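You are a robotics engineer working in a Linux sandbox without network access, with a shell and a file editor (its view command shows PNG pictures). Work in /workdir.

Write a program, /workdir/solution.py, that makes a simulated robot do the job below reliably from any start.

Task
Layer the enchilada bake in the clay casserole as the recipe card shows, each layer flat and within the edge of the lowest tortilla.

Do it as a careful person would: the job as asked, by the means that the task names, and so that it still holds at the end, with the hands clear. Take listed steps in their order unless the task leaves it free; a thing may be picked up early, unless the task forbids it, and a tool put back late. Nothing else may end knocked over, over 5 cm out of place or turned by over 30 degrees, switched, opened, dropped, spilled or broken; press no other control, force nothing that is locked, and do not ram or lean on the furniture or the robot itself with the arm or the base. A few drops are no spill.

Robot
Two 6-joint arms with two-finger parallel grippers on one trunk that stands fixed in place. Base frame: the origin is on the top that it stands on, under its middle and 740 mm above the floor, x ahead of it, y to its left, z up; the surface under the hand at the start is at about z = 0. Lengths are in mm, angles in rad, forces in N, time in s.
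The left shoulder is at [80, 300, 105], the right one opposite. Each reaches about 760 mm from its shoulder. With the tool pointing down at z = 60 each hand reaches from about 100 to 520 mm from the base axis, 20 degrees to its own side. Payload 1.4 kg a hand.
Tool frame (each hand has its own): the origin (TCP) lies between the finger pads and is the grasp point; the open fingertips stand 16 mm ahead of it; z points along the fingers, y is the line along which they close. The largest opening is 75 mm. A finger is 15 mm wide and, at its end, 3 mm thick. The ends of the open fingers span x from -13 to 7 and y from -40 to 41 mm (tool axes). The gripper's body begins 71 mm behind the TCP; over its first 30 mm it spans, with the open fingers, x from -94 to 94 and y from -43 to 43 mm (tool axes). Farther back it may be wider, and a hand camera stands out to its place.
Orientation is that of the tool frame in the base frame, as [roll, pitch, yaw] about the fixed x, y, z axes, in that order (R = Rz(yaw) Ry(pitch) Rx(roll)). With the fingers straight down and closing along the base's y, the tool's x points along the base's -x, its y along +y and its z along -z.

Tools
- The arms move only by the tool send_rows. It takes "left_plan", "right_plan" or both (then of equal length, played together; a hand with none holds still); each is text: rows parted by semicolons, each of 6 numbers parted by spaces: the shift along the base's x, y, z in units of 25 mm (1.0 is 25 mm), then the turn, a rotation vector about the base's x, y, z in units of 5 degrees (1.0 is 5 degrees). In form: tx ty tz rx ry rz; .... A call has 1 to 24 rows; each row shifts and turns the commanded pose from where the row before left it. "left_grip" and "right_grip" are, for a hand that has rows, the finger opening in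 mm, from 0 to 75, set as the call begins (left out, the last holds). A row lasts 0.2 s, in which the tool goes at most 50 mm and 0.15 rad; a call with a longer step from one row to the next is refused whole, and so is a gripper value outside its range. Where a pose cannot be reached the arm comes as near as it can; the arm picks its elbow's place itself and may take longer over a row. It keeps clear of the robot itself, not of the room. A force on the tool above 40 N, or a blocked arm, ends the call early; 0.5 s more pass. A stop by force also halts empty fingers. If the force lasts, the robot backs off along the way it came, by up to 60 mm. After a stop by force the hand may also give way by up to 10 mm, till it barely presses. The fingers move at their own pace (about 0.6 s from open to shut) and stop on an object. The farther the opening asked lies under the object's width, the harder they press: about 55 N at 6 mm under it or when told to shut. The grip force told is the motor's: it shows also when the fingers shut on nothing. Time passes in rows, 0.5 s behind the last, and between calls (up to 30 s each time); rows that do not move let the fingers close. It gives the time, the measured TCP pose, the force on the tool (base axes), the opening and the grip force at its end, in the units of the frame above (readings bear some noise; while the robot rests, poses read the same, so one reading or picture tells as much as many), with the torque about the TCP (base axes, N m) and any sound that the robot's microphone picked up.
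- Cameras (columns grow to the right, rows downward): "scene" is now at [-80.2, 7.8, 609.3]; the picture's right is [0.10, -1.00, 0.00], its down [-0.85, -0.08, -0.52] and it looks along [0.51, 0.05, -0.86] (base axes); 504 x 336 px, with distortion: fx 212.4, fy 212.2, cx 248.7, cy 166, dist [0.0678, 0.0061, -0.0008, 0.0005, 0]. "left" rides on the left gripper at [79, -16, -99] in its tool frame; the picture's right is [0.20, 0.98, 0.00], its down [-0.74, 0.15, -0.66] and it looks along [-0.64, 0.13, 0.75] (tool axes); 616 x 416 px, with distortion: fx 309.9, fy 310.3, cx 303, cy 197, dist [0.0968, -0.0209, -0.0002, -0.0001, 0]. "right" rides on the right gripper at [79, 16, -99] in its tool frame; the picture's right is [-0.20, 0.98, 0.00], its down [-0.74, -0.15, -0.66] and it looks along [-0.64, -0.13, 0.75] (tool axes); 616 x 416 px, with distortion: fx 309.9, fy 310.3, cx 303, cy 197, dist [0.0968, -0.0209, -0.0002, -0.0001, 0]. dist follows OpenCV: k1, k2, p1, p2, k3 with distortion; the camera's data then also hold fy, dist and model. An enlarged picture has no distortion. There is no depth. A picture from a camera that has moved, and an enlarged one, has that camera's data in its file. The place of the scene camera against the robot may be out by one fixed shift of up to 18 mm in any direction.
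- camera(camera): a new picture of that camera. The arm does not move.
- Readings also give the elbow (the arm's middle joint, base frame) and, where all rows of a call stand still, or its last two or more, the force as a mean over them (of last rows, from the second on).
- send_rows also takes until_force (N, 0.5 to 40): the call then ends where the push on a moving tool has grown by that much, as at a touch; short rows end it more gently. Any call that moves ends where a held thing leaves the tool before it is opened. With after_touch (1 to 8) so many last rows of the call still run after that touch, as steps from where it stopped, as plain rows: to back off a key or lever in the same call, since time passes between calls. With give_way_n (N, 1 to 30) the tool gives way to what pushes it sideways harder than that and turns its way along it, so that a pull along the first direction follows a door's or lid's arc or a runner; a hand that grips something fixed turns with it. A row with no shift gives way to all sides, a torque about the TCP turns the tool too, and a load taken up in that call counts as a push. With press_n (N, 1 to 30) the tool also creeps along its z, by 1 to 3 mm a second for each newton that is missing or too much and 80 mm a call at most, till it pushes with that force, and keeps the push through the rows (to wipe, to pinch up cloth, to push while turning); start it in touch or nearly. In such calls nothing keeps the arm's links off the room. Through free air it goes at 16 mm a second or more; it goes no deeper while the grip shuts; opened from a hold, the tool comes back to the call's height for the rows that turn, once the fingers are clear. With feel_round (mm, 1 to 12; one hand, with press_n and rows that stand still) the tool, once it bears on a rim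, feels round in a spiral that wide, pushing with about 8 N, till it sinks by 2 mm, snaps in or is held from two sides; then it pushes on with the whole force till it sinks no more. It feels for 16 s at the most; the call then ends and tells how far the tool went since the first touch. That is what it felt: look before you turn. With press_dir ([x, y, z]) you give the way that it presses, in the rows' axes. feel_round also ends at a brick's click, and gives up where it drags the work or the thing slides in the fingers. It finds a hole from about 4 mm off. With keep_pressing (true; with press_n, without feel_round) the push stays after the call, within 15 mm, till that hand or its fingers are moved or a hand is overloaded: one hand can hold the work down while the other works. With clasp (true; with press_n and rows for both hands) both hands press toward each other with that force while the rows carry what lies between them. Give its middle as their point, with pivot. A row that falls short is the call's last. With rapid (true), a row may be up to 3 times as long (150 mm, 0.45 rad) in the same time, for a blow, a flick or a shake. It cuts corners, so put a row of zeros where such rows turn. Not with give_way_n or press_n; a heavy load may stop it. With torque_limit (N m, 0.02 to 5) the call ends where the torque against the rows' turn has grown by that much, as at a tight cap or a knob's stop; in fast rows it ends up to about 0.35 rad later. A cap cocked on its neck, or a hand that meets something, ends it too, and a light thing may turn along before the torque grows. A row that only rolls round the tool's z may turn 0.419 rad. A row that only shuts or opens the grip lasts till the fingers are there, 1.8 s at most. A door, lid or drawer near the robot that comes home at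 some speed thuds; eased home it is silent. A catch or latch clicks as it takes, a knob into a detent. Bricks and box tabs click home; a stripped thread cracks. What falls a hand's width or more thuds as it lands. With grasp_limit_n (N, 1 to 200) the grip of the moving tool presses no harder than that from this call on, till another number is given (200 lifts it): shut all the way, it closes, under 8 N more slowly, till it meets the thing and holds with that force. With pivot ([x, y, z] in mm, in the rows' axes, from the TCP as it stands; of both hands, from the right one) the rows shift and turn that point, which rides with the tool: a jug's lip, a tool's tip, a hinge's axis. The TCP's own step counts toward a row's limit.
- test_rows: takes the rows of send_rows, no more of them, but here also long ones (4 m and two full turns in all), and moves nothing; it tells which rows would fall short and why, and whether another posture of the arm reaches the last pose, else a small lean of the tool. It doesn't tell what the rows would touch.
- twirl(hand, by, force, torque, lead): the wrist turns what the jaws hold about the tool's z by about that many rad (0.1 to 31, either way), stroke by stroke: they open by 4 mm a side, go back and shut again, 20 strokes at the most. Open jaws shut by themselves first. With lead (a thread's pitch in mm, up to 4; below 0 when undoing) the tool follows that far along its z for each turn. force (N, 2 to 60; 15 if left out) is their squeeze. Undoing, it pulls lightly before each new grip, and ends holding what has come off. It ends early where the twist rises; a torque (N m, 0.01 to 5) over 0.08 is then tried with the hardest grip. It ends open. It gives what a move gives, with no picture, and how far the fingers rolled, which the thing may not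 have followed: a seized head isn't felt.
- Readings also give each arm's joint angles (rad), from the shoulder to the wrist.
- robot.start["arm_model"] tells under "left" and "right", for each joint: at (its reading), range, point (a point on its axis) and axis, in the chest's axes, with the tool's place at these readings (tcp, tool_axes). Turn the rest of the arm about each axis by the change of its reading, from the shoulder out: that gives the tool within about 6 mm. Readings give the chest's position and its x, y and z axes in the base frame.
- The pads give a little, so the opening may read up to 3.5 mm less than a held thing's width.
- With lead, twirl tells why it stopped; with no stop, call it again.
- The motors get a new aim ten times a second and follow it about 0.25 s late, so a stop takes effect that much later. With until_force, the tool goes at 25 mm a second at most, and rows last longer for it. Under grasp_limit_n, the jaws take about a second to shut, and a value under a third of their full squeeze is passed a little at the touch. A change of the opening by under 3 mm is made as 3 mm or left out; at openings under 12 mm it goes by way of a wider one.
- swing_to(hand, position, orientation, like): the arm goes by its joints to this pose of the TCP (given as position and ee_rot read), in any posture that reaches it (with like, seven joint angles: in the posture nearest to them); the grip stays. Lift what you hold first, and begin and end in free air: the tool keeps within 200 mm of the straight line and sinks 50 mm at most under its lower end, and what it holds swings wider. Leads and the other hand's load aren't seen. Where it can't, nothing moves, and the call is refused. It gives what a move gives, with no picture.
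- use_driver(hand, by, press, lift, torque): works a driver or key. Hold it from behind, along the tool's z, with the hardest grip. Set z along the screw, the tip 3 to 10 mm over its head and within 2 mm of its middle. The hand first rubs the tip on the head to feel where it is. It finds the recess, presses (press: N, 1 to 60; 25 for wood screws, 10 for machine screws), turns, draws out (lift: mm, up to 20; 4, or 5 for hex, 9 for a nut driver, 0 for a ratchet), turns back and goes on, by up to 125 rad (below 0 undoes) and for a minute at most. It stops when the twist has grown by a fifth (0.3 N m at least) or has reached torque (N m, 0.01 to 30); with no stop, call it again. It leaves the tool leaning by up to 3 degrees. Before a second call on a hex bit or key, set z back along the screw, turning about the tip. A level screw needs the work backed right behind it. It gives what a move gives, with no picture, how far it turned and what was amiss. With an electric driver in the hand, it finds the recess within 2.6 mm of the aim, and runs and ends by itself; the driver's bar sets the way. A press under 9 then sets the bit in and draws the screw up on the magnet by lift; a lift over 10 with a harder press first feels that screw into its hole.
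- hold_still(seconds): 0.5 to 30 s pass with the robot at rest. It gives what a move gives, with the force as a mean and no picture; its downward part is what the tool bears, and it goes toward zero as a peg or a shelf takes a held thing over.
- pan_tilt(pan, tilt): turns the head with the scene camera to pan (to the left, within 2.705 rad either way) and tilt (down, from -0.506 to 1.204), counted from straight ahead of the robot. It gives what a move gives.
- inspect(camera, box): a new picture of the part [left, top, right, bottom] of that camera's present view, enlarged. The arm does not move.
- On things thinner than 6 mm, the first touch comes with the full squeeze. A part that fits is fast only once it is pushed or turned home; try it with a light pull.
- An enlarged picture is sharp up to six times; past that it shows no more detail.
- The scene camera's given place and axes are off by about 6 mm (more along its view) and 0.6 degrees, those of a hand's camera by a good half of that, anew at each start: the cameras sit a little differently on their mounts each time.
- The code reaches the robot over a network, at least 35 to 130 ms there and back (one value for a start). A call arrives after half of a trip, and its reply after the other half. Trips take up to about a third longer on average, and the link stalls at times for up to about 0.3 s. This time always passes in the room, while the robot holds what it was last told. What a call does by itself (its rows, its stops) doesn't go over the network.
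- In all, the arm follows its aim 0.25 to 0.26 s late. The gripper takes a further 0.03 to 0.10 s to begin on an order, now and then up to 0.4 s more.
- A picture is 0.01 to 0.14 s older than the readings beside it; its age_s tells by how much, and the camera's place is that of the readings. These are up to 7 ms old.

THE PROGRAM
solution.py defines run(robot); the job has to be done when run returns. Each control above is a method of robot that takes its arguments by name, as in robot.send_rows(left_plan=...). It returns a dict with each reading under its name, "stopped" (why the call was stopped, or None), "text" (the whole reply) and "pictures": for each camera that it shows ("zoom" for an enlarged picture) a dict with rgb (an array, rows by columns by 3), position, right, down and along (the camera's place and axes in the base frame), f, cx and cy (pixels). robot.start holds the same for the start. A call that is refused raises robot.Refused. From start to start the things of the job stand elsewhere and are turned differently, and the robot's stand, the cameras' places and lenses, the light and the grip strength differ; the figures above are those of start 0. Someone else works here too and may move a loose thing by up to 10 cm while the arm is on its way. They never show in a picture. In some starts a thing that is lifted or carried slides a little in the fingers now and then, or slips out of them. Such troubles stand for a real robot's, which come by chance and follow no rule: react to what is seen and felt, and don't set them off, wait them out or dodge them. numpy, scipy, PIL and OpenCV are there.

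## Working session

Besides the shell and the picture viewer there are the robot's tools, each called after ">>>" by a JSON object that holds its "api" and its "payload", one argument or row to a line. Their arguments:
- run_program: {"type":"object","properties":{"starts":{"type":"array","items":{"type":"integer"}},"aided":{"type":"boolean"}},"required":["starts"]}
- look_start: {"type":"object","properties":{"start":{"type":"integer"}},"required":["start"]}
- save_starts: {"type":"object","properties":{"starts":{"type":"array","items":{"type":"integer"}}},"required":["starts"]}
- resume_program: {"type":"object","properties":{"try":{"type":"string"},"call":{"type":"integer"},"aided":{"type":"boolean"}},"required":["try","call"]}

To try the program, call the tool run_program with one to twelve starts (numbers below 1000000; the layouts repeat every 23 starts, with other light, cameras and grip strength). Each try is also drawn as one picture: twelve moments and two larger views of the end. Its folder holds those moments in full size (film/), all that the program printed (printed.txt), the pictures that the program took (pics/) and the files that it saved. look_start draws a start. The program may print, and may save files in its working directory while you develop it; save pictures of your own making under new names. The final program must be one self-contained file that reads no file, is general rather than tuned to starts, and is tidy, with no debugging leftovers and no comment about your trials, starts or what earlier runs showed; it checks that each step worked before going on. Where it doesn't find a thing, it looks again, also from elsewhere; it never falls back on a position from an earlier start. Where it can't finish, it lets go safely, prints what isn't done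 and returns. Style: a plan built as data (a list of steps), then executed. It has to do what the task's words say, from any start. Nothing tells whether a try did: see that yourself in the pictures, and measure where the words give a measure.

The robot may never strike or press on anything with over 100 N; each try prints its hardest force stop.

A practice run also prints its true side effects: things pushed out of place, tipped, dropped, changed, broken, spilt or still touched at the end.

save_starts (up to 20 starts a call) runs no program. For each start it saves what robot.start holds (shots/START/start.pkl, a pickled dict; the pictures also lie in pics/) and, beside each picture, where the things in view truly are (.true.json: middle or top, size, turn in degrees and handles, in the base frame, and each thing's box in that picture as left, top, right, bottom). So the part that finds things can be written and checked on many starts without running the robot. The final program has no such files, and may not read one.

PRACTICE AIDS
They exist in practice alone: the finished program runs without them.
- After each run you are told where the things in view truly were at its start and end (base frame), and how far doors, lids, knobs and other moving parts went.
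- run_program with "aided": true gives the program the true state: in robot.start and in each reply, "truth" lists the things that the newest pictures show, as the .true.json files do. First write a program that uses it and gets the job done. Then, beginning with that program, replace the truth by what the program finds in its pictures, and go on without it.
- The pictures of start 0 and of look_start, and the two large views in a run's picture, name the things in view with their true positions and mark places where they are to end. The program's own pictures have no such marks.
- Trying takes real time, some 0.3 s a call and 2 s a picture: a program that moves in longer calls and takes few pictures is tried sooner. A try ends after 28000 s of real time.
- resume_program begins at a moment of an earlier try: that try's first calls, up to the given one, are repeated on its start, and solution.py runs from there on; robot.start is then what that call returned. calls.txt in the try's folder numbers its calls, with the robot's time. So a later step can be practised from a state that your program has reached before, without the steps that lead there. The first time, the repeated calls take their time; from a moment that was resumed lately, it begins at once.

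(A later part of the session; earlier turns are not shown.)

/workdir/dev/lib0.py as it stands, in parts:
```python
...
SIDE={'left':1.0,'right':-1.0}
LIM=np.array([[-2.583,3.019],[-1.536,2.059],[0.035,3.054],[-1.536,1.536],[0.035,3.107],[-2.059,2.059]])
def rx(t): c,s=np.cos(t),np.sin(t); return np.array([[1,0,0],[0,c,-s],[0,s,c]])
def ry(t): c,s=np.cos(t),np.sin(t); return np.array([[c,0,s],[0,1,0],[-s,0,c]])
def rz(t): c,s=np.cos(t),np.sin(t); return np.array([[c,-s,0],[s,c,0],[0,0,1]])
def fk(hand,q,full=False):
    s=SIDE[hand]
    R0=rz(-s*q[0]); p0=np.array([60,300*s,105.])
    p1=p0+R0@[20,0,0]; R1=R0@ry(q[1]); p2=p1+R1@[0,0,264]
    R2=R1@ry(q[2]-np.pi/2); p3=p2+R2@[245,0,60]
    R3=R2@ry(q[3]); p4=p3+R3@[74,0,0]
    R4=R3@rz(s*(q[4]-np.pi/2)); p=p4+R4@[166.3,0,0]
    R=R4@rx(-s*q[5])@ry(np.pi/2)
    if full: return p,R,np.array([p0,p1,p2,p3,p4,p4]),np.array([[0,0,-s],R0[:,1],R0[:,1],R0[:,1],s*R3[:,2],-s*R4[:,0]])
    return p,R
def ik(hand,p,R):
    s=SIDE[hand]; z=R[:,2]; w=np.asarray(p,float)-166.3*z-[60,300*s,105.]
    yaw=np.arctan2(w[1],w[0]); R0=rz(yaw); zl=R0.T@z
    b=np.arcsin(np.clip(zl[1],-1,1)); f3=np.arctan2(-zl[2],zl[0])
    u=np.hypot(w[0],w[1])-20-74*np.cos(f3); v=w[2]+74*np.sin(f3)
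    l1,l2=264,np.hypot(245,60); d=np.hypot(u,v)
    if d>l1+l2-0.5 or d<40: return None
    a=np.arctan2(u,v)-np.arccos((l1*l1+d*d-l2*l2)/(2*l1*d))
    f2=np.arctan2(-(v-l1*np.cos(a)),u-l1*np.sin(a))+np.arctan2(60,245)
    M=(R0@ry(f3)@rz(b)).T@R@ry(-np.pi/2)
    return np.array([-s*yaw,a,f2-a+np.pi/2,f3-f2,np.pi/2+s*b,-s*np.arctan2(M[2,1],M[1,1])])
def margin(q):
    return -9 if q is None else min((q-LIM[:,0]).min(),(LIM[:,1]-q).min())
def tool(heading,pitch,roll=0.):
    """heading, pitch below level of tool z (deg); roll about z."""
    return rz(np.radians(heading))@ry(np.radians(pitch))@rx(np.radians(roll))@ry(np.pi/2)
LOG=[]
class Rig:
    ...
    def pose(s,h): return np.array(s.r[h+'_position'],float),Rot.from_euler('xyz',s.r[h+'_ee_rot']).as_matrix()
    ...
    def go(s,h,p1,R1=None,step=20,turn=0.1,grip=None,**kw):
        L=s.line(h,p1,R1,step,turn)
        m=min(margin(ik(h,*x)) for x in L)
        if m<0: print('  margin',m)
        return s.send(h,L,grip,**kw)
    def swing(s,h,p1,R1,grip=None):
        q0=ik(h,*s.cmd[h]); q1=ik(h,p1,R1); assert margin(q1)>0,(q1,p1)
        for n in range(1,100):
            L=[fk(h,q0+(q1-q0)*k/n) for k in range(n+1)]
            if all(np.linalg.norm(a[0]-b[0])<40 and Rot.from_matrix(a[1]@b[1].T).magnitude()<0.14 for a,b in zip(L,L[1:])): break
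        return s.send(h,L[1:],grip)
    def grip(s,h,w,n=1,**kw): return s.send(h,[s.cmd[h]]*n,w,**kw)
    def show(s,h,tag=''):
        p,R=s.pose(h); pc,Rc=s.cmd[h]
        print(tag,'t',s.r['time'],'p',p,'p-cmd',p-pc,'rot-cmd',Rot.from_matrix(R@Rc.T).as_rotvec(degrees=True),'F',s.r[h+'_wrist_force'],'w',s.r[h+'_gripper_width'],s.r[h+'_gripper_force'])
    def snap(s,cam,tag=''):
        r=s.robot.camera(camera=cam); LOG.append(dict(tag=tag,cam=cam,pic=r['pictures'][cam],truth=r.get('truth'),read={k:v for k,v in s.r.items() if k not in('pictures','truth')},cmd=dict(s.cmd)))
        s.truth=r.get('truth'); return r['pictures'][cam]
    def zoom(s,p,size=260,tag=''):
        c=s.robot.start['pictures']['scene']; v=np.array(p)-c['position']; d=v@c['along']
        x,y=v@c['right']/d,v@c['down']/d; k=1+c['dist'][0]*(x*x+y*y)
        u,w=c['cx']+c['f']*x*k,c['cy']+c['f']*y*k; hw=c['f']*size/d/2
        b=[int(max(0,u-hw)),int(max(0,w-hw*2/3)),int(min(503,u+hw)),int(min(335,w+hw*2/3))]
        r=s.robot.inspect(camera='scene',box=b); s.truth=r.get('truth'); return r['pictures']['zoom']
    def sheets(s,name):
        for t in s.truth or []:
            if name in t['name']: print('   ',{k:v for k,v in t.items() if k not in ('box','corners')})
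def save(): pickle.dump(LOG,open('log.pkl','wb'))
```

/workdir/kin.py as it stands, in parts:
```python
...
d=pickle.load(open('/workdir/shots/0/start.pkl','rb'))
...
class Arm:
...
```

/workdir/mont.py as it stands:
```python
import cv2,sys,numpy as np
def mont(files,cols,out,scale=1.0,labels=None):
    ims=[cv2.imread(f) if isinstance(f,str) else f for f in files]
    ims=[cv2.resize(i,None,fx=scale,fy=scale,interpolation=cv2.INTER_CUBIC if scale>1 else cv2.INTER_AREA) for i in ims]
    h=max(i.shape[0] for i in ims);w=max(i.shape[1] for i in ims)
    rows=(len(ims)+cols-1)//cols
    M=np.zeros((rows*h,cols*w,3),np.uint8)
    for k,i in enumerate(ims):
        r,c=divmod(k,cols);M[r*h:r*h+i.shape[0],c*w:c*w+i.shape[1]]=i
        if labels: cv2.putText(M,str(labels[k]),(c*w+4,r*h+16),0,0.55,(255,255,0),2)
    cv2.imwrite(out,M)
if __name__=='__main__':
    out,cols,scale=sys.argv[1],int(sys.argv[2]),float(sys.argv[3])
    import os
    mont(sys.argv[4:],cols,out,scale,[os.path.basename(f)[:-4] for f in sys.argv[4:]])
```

View /workdir/tmp/m0.png

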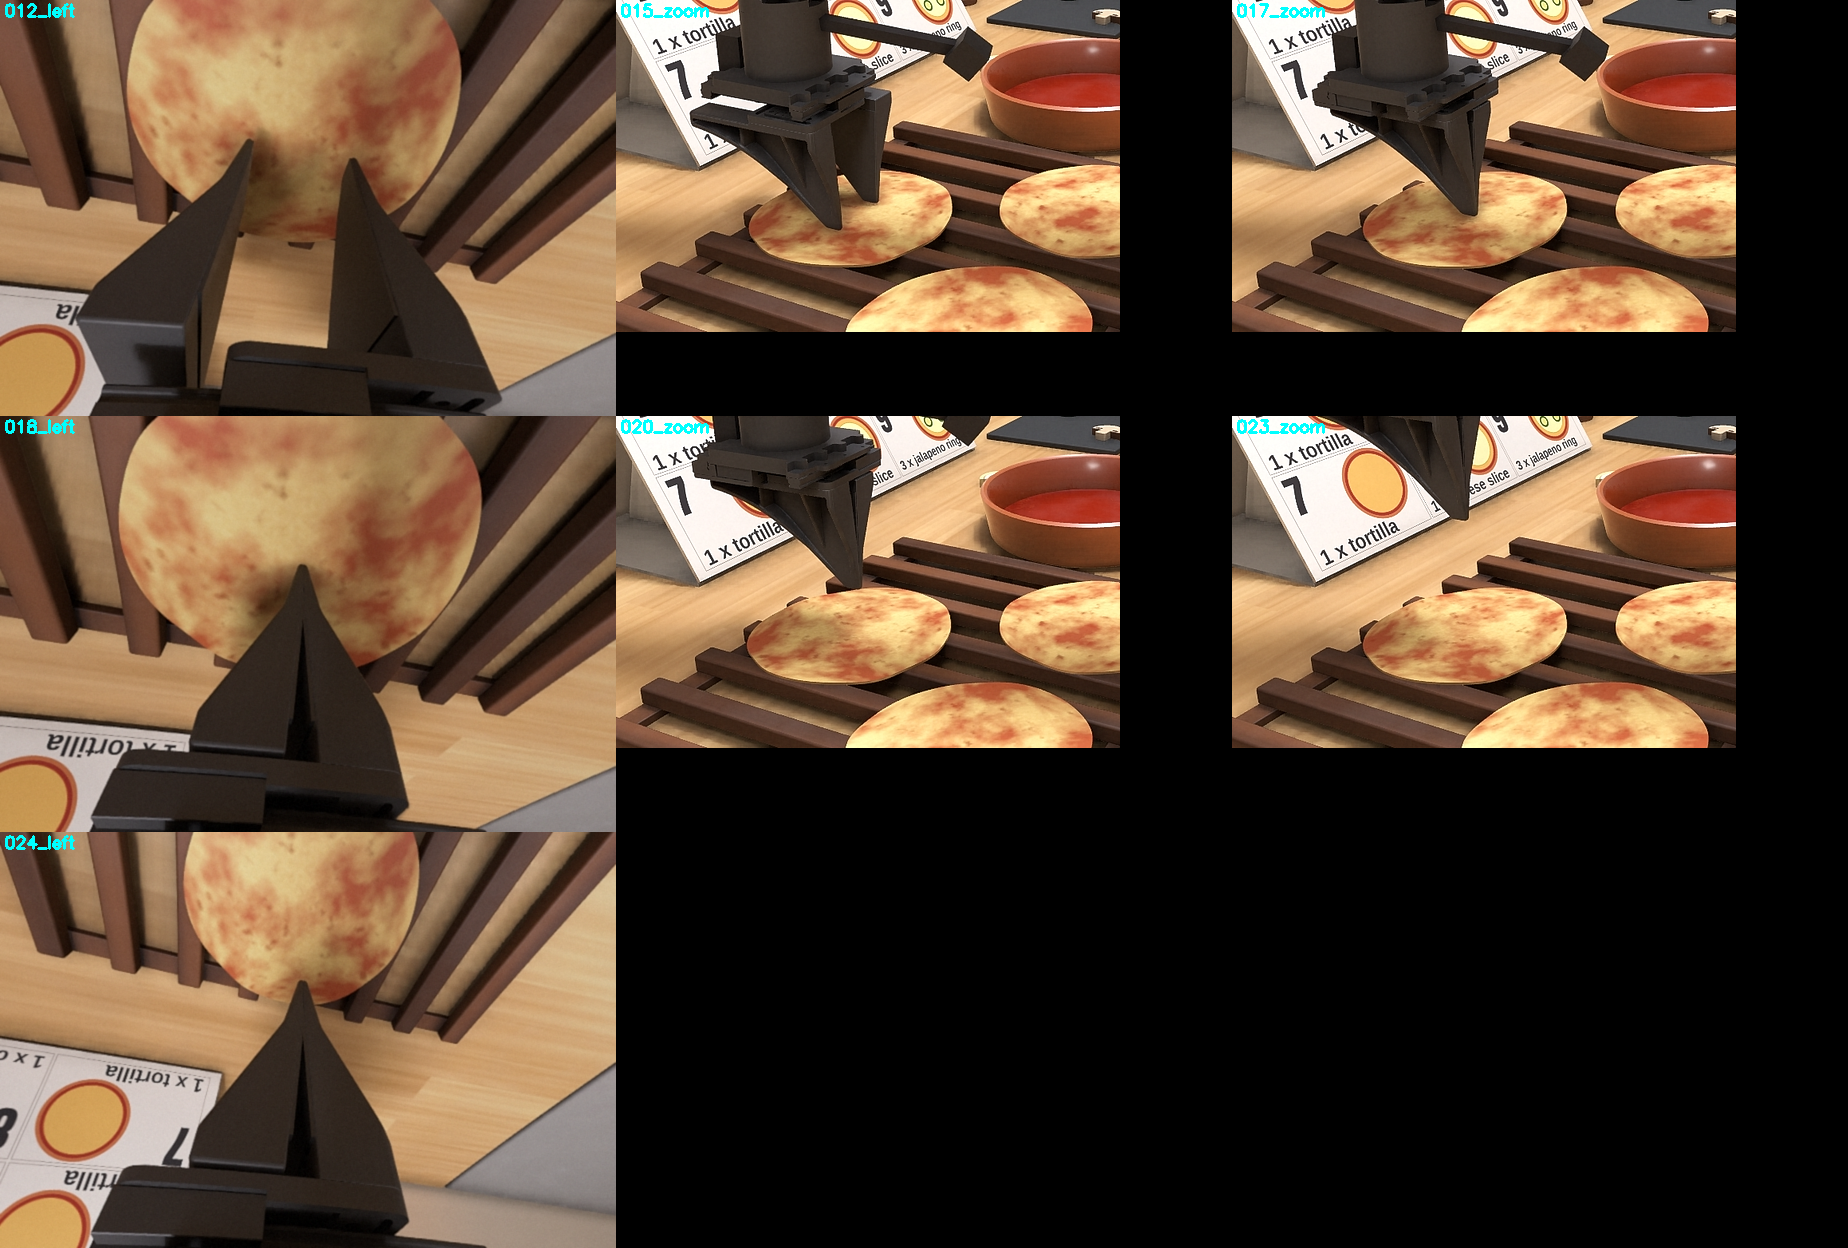

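```bash
cd /workdir; python3 - <<'E'
s=open('dev/lib0.py').read()
s=s.replace("""    R4=R3@rz(s*(q[4]-np.pi/2)); p=p4+R4@[166.3,0,0]
    R=R4@rx(-s*q[5])@ry(np.pi/2)
""","""    R4=R3@rz(s*(q[4]-np.pi/2))
    R=R4@rx(-s*q[5])@ry(np.pi/2); p=p4+R@TCP
""").replace("-166.3*z-","-R@TCP-").replace("def rx(t)","TCP=np.array([44.0,0,166.3])\ndef rx(t)")
open('dev/lib0.py','w').write(s)
E
python3 - <<'E'
import sys; sys.path.insert(0,'/workdir'); sys.path.insert(0,'/workdir/dev')
from lib0 import *
import kin
rng=np.random.default_rng(0)
for h in SIDE:
    a=kin.Arm(kin.d['arm_model'][h])
    for i in range(4):
        q=a.q0+rng.normal(size=6)*0.4
        p,R,_,_=a.fk(q); p2,R2=fk(h,q)
        print(p-p2,Rot.from_matrix(R@R2.T).magnitude(),np.abs(ik(h,p2,R2)-q).max())
E
cat > exp.py <<'E'
def run(robot):
    g=Rig(robot); h='left'
    T=[t for t in robot.start['truth'] if 'tortilla' in t['name']]
    c=np.array(max(T,key=lambda t:t['centre'][0])['centre'])
    for yaw,op,F in ((0,40,6),(90,40,6),(0,24,10)):
        R=tool(yaw,90)
        g.go(h,c+[0,0,40],R,grip=op); g.show(h,'above')
        g.go(h,c+[0,0,0],R,step=3,until_force=4); g.show(h,'touch')
        g.grip(h,op,4,press_n=F); g.show(h,'press'); print(g.r['text'][-200:])
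        g.grip(h,0,5,press_n=F); g.show(h,'shut'); g.zoom(c+[0,0,40],300)
        g.cmd[h]=g.pose(h)
        g.go(h,g.cmd[h][0]+[0,0,60],step=8); g.show(h,'up'); g.zoom(c+[0,0,40],300);g.sheets('tort')
        if max(t['top_z'] for t in g.truth if 'tort' in t['name'])>40:
            g.snap(h)
            g.go(h,g.cmd[h][0]+[0,0,-55],step=5); g.show(h,'down'); g.zoom(c+[0,0,40],300)
            g.grip(h,40,3); g.go(h,g.cmd[h][0]+[0,0,60],step=8); g.zoom(c+[0,0,40],300);g.sheets('tort')
    save()
E
cat dev/lib0.py exp.py > solution.py
```

```text
[-0.1 -0.  -0. ] 0.0001509475583773425 2.220446049250313e-16
[-0.1 -0.  -0. ] 0.00017423649984520955 2.220446049250313e-16
[ 0.  -0.1 -0. ] 0.00019535745029079581 3.3306690738754696e-16
[-0.1 -0.   0. ] 0.0001586980898745634 6.661338147750939e-16
[ 0.   0.1 -0. ] 0.00018944235758098883 8.881784197001252e-16
[0. 0. 0.] 0.00017900729097406536 4.440892098500626e-16
[-0.   0.1  0.1] 0.00013038113768767552 1.1102230246251565e-16
[-0.1  0.   0. ] 0.00020074319590945462 6.661338147750939e-16
```

>>> {"api": "run_program", "payload": {
  "starts": [13],
  "aided": true
}}

```text
start 13: the program ran to its end; ended at 66 s after 39 calls; force stops 0; side effects: bake tortilla is still touched; picture: runs/006_start13/film.png
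truly, at the start (base frame, mm): sauced tortilla middle [218.0, 320.0, 19.0], its own corners [[266.0, 271.0, 18.0], [267.0, 368.0, 19.0], [170.0, 370.0, 19.0], [169.0, 272.0, 19.0]], 100% lying open; sauced tortilla middle [220.0, 486.0, 19.0], its own corners [[287.0, 469.0, 19.0], [238.0, 552.0, 19.0], [153.0, 504.0, 19.0], [203.0, 419.0, 19.0]], 100% lying open; sauced tortilla middle [367.0, 401.0, 19.0], its own corners [[435.0, 421.0, 19.0], [348.0, 466.0, 19.0], [302.0, 382.0, 19.0], [387.0, 334.0, 19.0]], 100% lying open; cheese slice middle [265.0, -87.0, 19.0], its own corners [[301.0, -130.0, 19.0], [308.0, -52.0, 19.0], [229.0, -44.0, 19.0], [222.0, -123.0, 19.0]], 100% lying open; cheese slice middle [241.0, -350.0, 19.0], its own corners [[298.0, -353.0, 19.0], [243.0, -295.0, 19.0], [186.0, -348.0, 19.0], [239.0, -407.0, 19.0]], 100% lying open; mushroom slice middle [448.0, -404.0, 5.0], turned -105.0 degrees; mushroom slice middle [414.0, -147.0, 13.0], turned 170.0 degrees; mushroom slice middle [637.0, -171.0, 5.0], turned 121.0 degrees; onion slice middle [576.0, -398.0, 5.0], turned 33.0 degrees; onion slice middle [461.0, 37.0, 5.0], turned -143.0 degrees; onion slice middle [450.0, -275.0, 13.0], turned 152.0 degrees; jalapeno ring middle [505.0, -223.0, 13.0], turned 14.0 degrees; jalapeno ring middle [677.0, -282.0, 5.0], turned 18.0 degrees; jalapeno ring middle [529.0, -337.0, 13.0], turned -104.0 degrees; clay casserole middle [318.0, 118.0, 22.0], turned -90.0 degrees; filling board middle [471.0, -219.0, 4.0], turned -90.0 degrees
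truly, at the end (base frame, mm): sauced tortilla middle [270.0, 266.0, 32.0], its own corners [[333.0, 238.0, 36.0], [298.0, 329.0, 41.0], [207.0, 295.0, 29.0], [242.0, 203.0, 24.0]], 100% lying open; sauced tortilla middle [202.0, 413.0, 39.0], its own corners [[268.0, 427.0, 47.0], [186.0, 479.0, 45.0], [135.0, 397.0, 32.0], [218.0, 349.0, 22.0]], 100% lying open; sauced tortilla middle [355.0, 414.0, 48.0], its own corners [[409.0, 450.0, 60.0], [318.0, 449.0, 24.0], [305.0, 373.0, 43.0], [397.0, 383.0, 68.0]], 72% lying open; cheese slice middle [265.0, -87.0, 19.0], its own corners [[301.0, -130.0, 19.0], [308.0, -52.0, 19.0], [229.0, -44.0, 19.0], [222.0, -123.0, 19.0]], 100% lying open; cheese slice middle [253.0, -219.0, 19.0], its own corners [[303.0, -243.0, 19.0], [277.0, -169.0, 19.0], [203.0, -194.0, 19.0], [228.0, -270.0, 19.0]], 100% lying open; cheese slice middle [241.0, -350.0, 19.0], its own corners [[298.0, -353.0, 19.0], [243.0, -295.0, 19.0], [186.0, -348.0, 19.0], [239.0, -407.0, 19.0]], 100% lying open; mushroom slice middle [448.0, -404.0, 5.0], turned -105.0 degrees; mushroom slice middle [414.0, -147.0, 13.0], turned 170.0 degrees; mushroom slice middle [637.0, -171.0, 5.0], turned 121.0 degrees; onion slice middle [576.0, -398.0, 5.0], turned 33.0 degrees; onion slice middle [450.0, -275.0, 13.0], turned 152.0 degrees; jalapeno ring middle [505.0, -223.0, 13.0], turned 14.0 degrees; jalapeno ring middle [677.0, -282.0, 5.0], turned 18.0 degrees; jalapeno ring middle [529.0, -337.0, 13.0], turned -104.0 degrees; clay casserole middle [344.0, 89.0, 22.0], turned -100.0 degrees; square slatted rack middle [300.0, 385.0, 37.0], turned -74.0 degrees
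19.0], [221.0, 340.0, 5.0]], 'lies_open': 1.0}
    {'name': 'sauced tortilla', 'centre': [346.0, 402.0, 17.0], 'top_z': 25.0, 'own_corners': [[378.0, 460.0, 10.0], [286.0, 430.0, 13.0], [318.0, 341.0, 18.0], [408.0, 376.0, 18.0]], 'lies_open': 1.0}
above t 46.6 p [357.3 399.   45.7] p-cmd [ -9.7  -2.  -13.3] rot-cmd [2.2 0.2 0.9] F [3.3, 1.4, 1.1] w 24.0 0.0
  stopped: stopped in row 7 (left hand): the force on the tool changed by as much as was asked; the commanded pose now lies on the row's line, as far along as the tool got
touch t 48.6 p [356.4 398.   37.2] p-cmd [0. 0. 0.] rot-cmd [0. 0. 0.] F [-1.5, -0.4, 0.2] w 24.0 0.1
press t 50.0 p [357.4 398.5  36.2] p-cmd [ 1.   0.5 -1. ] rot-cmd [ 0.  -0.2 -0.1] F [3.5, 2.1, 9.8] w 24.0 0.0
[195.9, -298.9, 342.0]
left joints allow a turn about the tool's z of: [1.745, -2.443]
chest position: [-0.1, -0.1, 105.0]
chest axes: [[1.0, 0.0, 0.0001], [0.0, 1.0, 0.0001], [-0.0001, -0.0001, 1.0]]
shut t 51.9 p [356.8 405.   22.8] p-cmd [  0.4   7.  -14.4] rot-cmd [ 2.1  0.  -0.4] F [-1.2, 1.6, 5.4] w 0.0 37.3
up t 54.3 p [354.4 400.6  63.9] p-cmd [ -2.4  -4.4 -18.9] rot-cmd [-1.6  1.6  0. ] F [-0.5, 0.5, -2.5] w 0.0 37.8
    {'name': 'sauced tortilla', 'centre': [283.0, 264.0, 19.0], 'top_z': 19.0, 'own_corners': [[348.0, 244.0, 19.0], [303.0, 330.0, 19.0], [217.0, 285.0, 19.0], [262.0, 198.0, 19.0]], 'lies_open': 1.0}
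    {'name': 'sauced tortilla', 'centre': [199.0, 403.0, 18.0], 'top_z': 20.0, 'own_corners': [[264.0, 425.0, 19.0], [176.0, 467.0, 19.0], [133.0, 380.0, 19.0], [221.0, 340.0, 5.0]], 'lies_open': 1.0}
    {'name': 'sauced tortilla', 'centre': [350.0, 422.0, 16.0], 'top_z': 49.0, 'own_corners': [[400.0, 464.0, 15.0], [304.0, 458.0, 2.0], [305.0, 373.0, 19.0], [397.0, 396.0, 36.0]], 'lies_open': 0.8}
down t 57.4 p [357.7 403.5  25.3] p-cmd [ 0.9 -1.5 -2.5] rot-cmd [-0.5 -0.2 -0. ] F [-0.4, 1.4, 4.8] w 0.0 37.5
    {'name': 'sauced tortilla', 'centre': [270.0, 266.0, 32.0], 'top_z': 42.0, 'own_corners': [[333.0, 238.0, 36.0], [298.0, 329.0, 41.0], [207.0, 294.0, 29.0], [242.0, 203.0, 24.0]], 'lies_open': 1.0}
    {'name': 'sauced tortilla', 'centre': [202.0, 413.0, 39.0], 'top_z': 49.0, 'own_corners': [[268.0, 427.0, 47.0], [186.0, 479.0, 45.0], [135.0, 397.0, 32.0], [218.0, 349.0, 22.0]], 'lies_open': 1.0}
    {'name': 'sauced tortilla', 'centre': [355.0, 414.0, 48.0], 'top_z': 75.0, 'own_corners': [[409.0, 450.0, 60.0], [319.0, 448.0, 24.0], [305.0, 373.0, 43.0], [397.0, 383.0, 68.0]], 'lies_open': 0.71}
```

```bash
cd /workdir; grep -v "{'name" runs/006_start13/printed.txt | grep -v "^chest\|^left j\|^\[" | cut -c1-200; python3 mont.py tmp/m0.png 4 0.9 $(ls runs/006_start13/pics/*zoom.png)
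```

```text
above t 1.8 p [368.5 398.   56.6] p-cmd [ 1.5 -3.  -2.4] rot-cmd [-0.3  0.6 -0.1] F [6.0, 0.6, 1.2] w 40.0 0.1
  stopped: stopped in row 12 (left hand): the force on the tool changed by as much as was asked; the commanded pose now lies on the row's line, as far along as the tool got
touch t 4.8 p [369.1 398.5  36.4] p-cmd [0. 0. 0.] rot-cmd [0. 0. 0.] F [0.5, -0.4, 1.4] w 40.0 0.4
press t 6.2 p [369.3 398.9  35.6] p-cmd [ 0.2  0.4 -0.8] rot-cmd [-0.1 -0.  -0. ] F [2.2, 0.0, 6.3] w 40.0 0.0
shut t 9.9 p [370.4 399.   17.3] p-cmd [  1.3   0.5 -19.1] rot-cmd [-0.2 -0.1 -0. ] F [2.8, 0.3, 7.9] w 0.0 38.7
up t 12.2 p [365.4 397.3  57.3] p-cmd [ -5.   -1.7 -20. ] rot-cmd [-0.5  1.8 -0. ] F [0.3, -1.6, -4.0] w 0.0 38.5
down t 15.3 p [370.2 399.1  17.6] p-cmd [-0.2  0.1 -4.7] rot-cmd [-0.  -0.  -0.1] F [2.1, -0.4, 5.0] w 0.0 38.7
above t 27.7 p [362.9 403.3  42. ] p-cmd [ -4.1   2.3 -17. ] rot-cmd [-0.6  1.2 -0.5] F [4.0, 2.5, 0.3] w 40.0 0.1
  stopped: stopped in row 6 (left hand): the force on the tool changed by as much as was asked; the commanded pose now lies on the row's line, as far along as the tool got
touch t 29.6 p [365.9 404.5  35.8] p-cmd [0. 0. 0.] rot-cmd [0. 0. 0.] F [0.1, 0.6, 0.0] w 40.0 0.1
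press t 31.0 p [365.9 404.2  35.3] p-cmd [ 0.  -0.3 -0.5] rot-cmd [-0.2 -0.2  0.1] F [1.4, 1.6, 6.0] w 39.8 0.0
shut t 33.1 p [374.8 405.5  34.9] p-cmd [ 8.9  1.  -0.9] rot-cmd [-0.3 -2.7  0.2] F [2.9, 1.2, 8.5] w 0.2 50.3
up t 35.5 p [363.  401.   75.9] p-cmd [-11.8  -4.5 -19. ] rot-cmd [-1.1  3.5 -0. ] F [-3.5, -1.4, -2.9] w 0.0 49.9
down t 38.6 p [367.  402.5  35.2] p-cmd [-7.8 -3.  -4.7] rot-cmd [-0.4  1.9 -0. ] F [0.4, 1.0, 5.5] w 0.0 50.1
above t 46.6 p [357.3 399.   45.7] p-cmd [ -9.7  -2.  -13.3] rot-cmd [2.2 0.2 0.9] F [3.3, 1.4, 1.1] w 24.0 0.0
  stopped: stopped in row 7 (left hand): the force on the tool changed by as much as was asked; the commanded pose now lies on the row's line, as far along as the tool got
touch t 48.6 p [356.4 398.   37.2] p-cmd [0. 0. 0.] rot-cmd [0. 0. 0.] F [-1.5, -0.4, 0.2] w 24.0 0.1
press t 50.0 p [357.4 398.5  36.2] p-cmd [ 1.   0.5 -1. ] rot-cmd [ 0.  -0.2 -0.1] F [3.5, 2.1, 9.8] w 24.0 0.0
shut t 51.9 p [356.8 405.   22.8] p-cmd [  0.4   7.  -14.4] rot-cmd [ 2.1  0.  -0.4] F [-1.2, 1.6, 5.4] w 0.0 37.3
up t 54.3 p [354.4 400.6  63.9] p-cmd [ -2.4  -4.4 -18.9] rot-cmd [-1.6  1.6  0. ] F [-0.5, 0.5, -2.5] w 0.0 37.8
down t 57.4 p [357.7 403.5  25.3] p-cmd [ 0.9 -1.5 -2.5] rot-cmd [-0.5 -0.2 -0. ] F [-0.4, 1.4, 4.8] w 0.0 37.5
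```

View /workdir/tmp/m0.png

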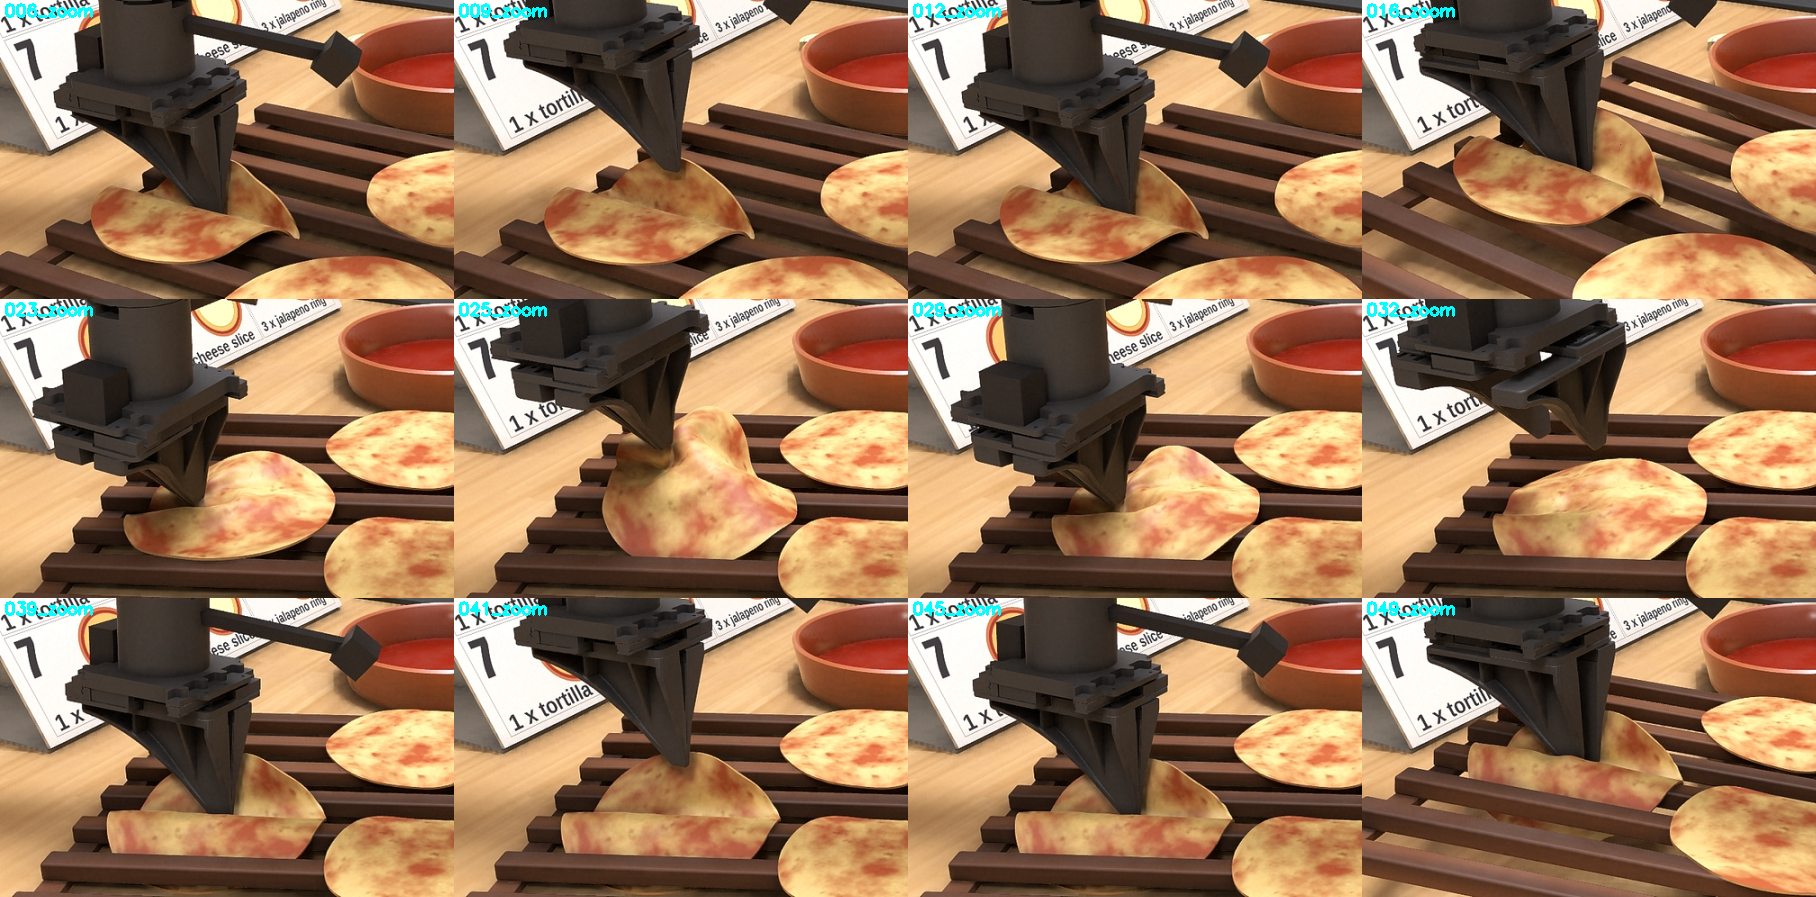

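```bash
cd /workdir; cat > exp.py <<'E'
def run(robot):
    g=Rig(robot)
    T=robot.start['truth']
    cas=np.array([t for t in T if 'cass' in t['name']][0]['centre'])
    rng=np.random.default_rng(int(abs(cas[0]*7+robot.start['pictures']['scene']['position'][0])))
    t0=time.time()
    for h in SIDE:
        s=SIDE[h]
        things=[np.array(t['centre']) for t in T if (('tort' in t['name'] or 'cass' in t['name']) if h=='left' else 'tort' not in t['name'])]
        n=0
        while n<16:
            c=things[rng.integers(len(things))]*[1,1,0]+[rng.uniform(-30,30),rng.uniform(-30,30),rng.uniform(85,150)]
            az=np.degrees(np.arctan2(c[1]-300*s,c[0]-60))
            R=tool(az+rng.uniform(-25,25),rng.uniform(62,105),rng.uniform(-70,70))
            q=ik(h,c,R)
            if margin(q)<0.05: continue
            P=fk(h,q,True)[2]
            if max(P[:,0].max(),c[0])>(480 if c[1]>-170 else 560) or c[1]<-420 or P[:,1].min()<-440: continue
            q0=ik(h,*g.cmd[h])
            if min(fk(h,q0+(q-q0)*k/10)[0][2] for k in range(11))<80: continue
            g.swing(h,c,R); g.show(h); g.snap(h); n+=1
        g.swing(h,np.array([250,400*s,150.]),tool(25*s,85))
    for p in ([330,400,18],[250,-220,18],[470,-219,8],cas,[620,100,100]):
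        z=g.zoom(p,480 if p is not cas else 300); LOG.append(dict(tag='zoom',cam='zoom',pic=z,truth=g.truth))
    print('real',time.time()-t0)
    save()
E
cat dev/lib0.py exp.py > solution.py
```

```text
(no output)
```

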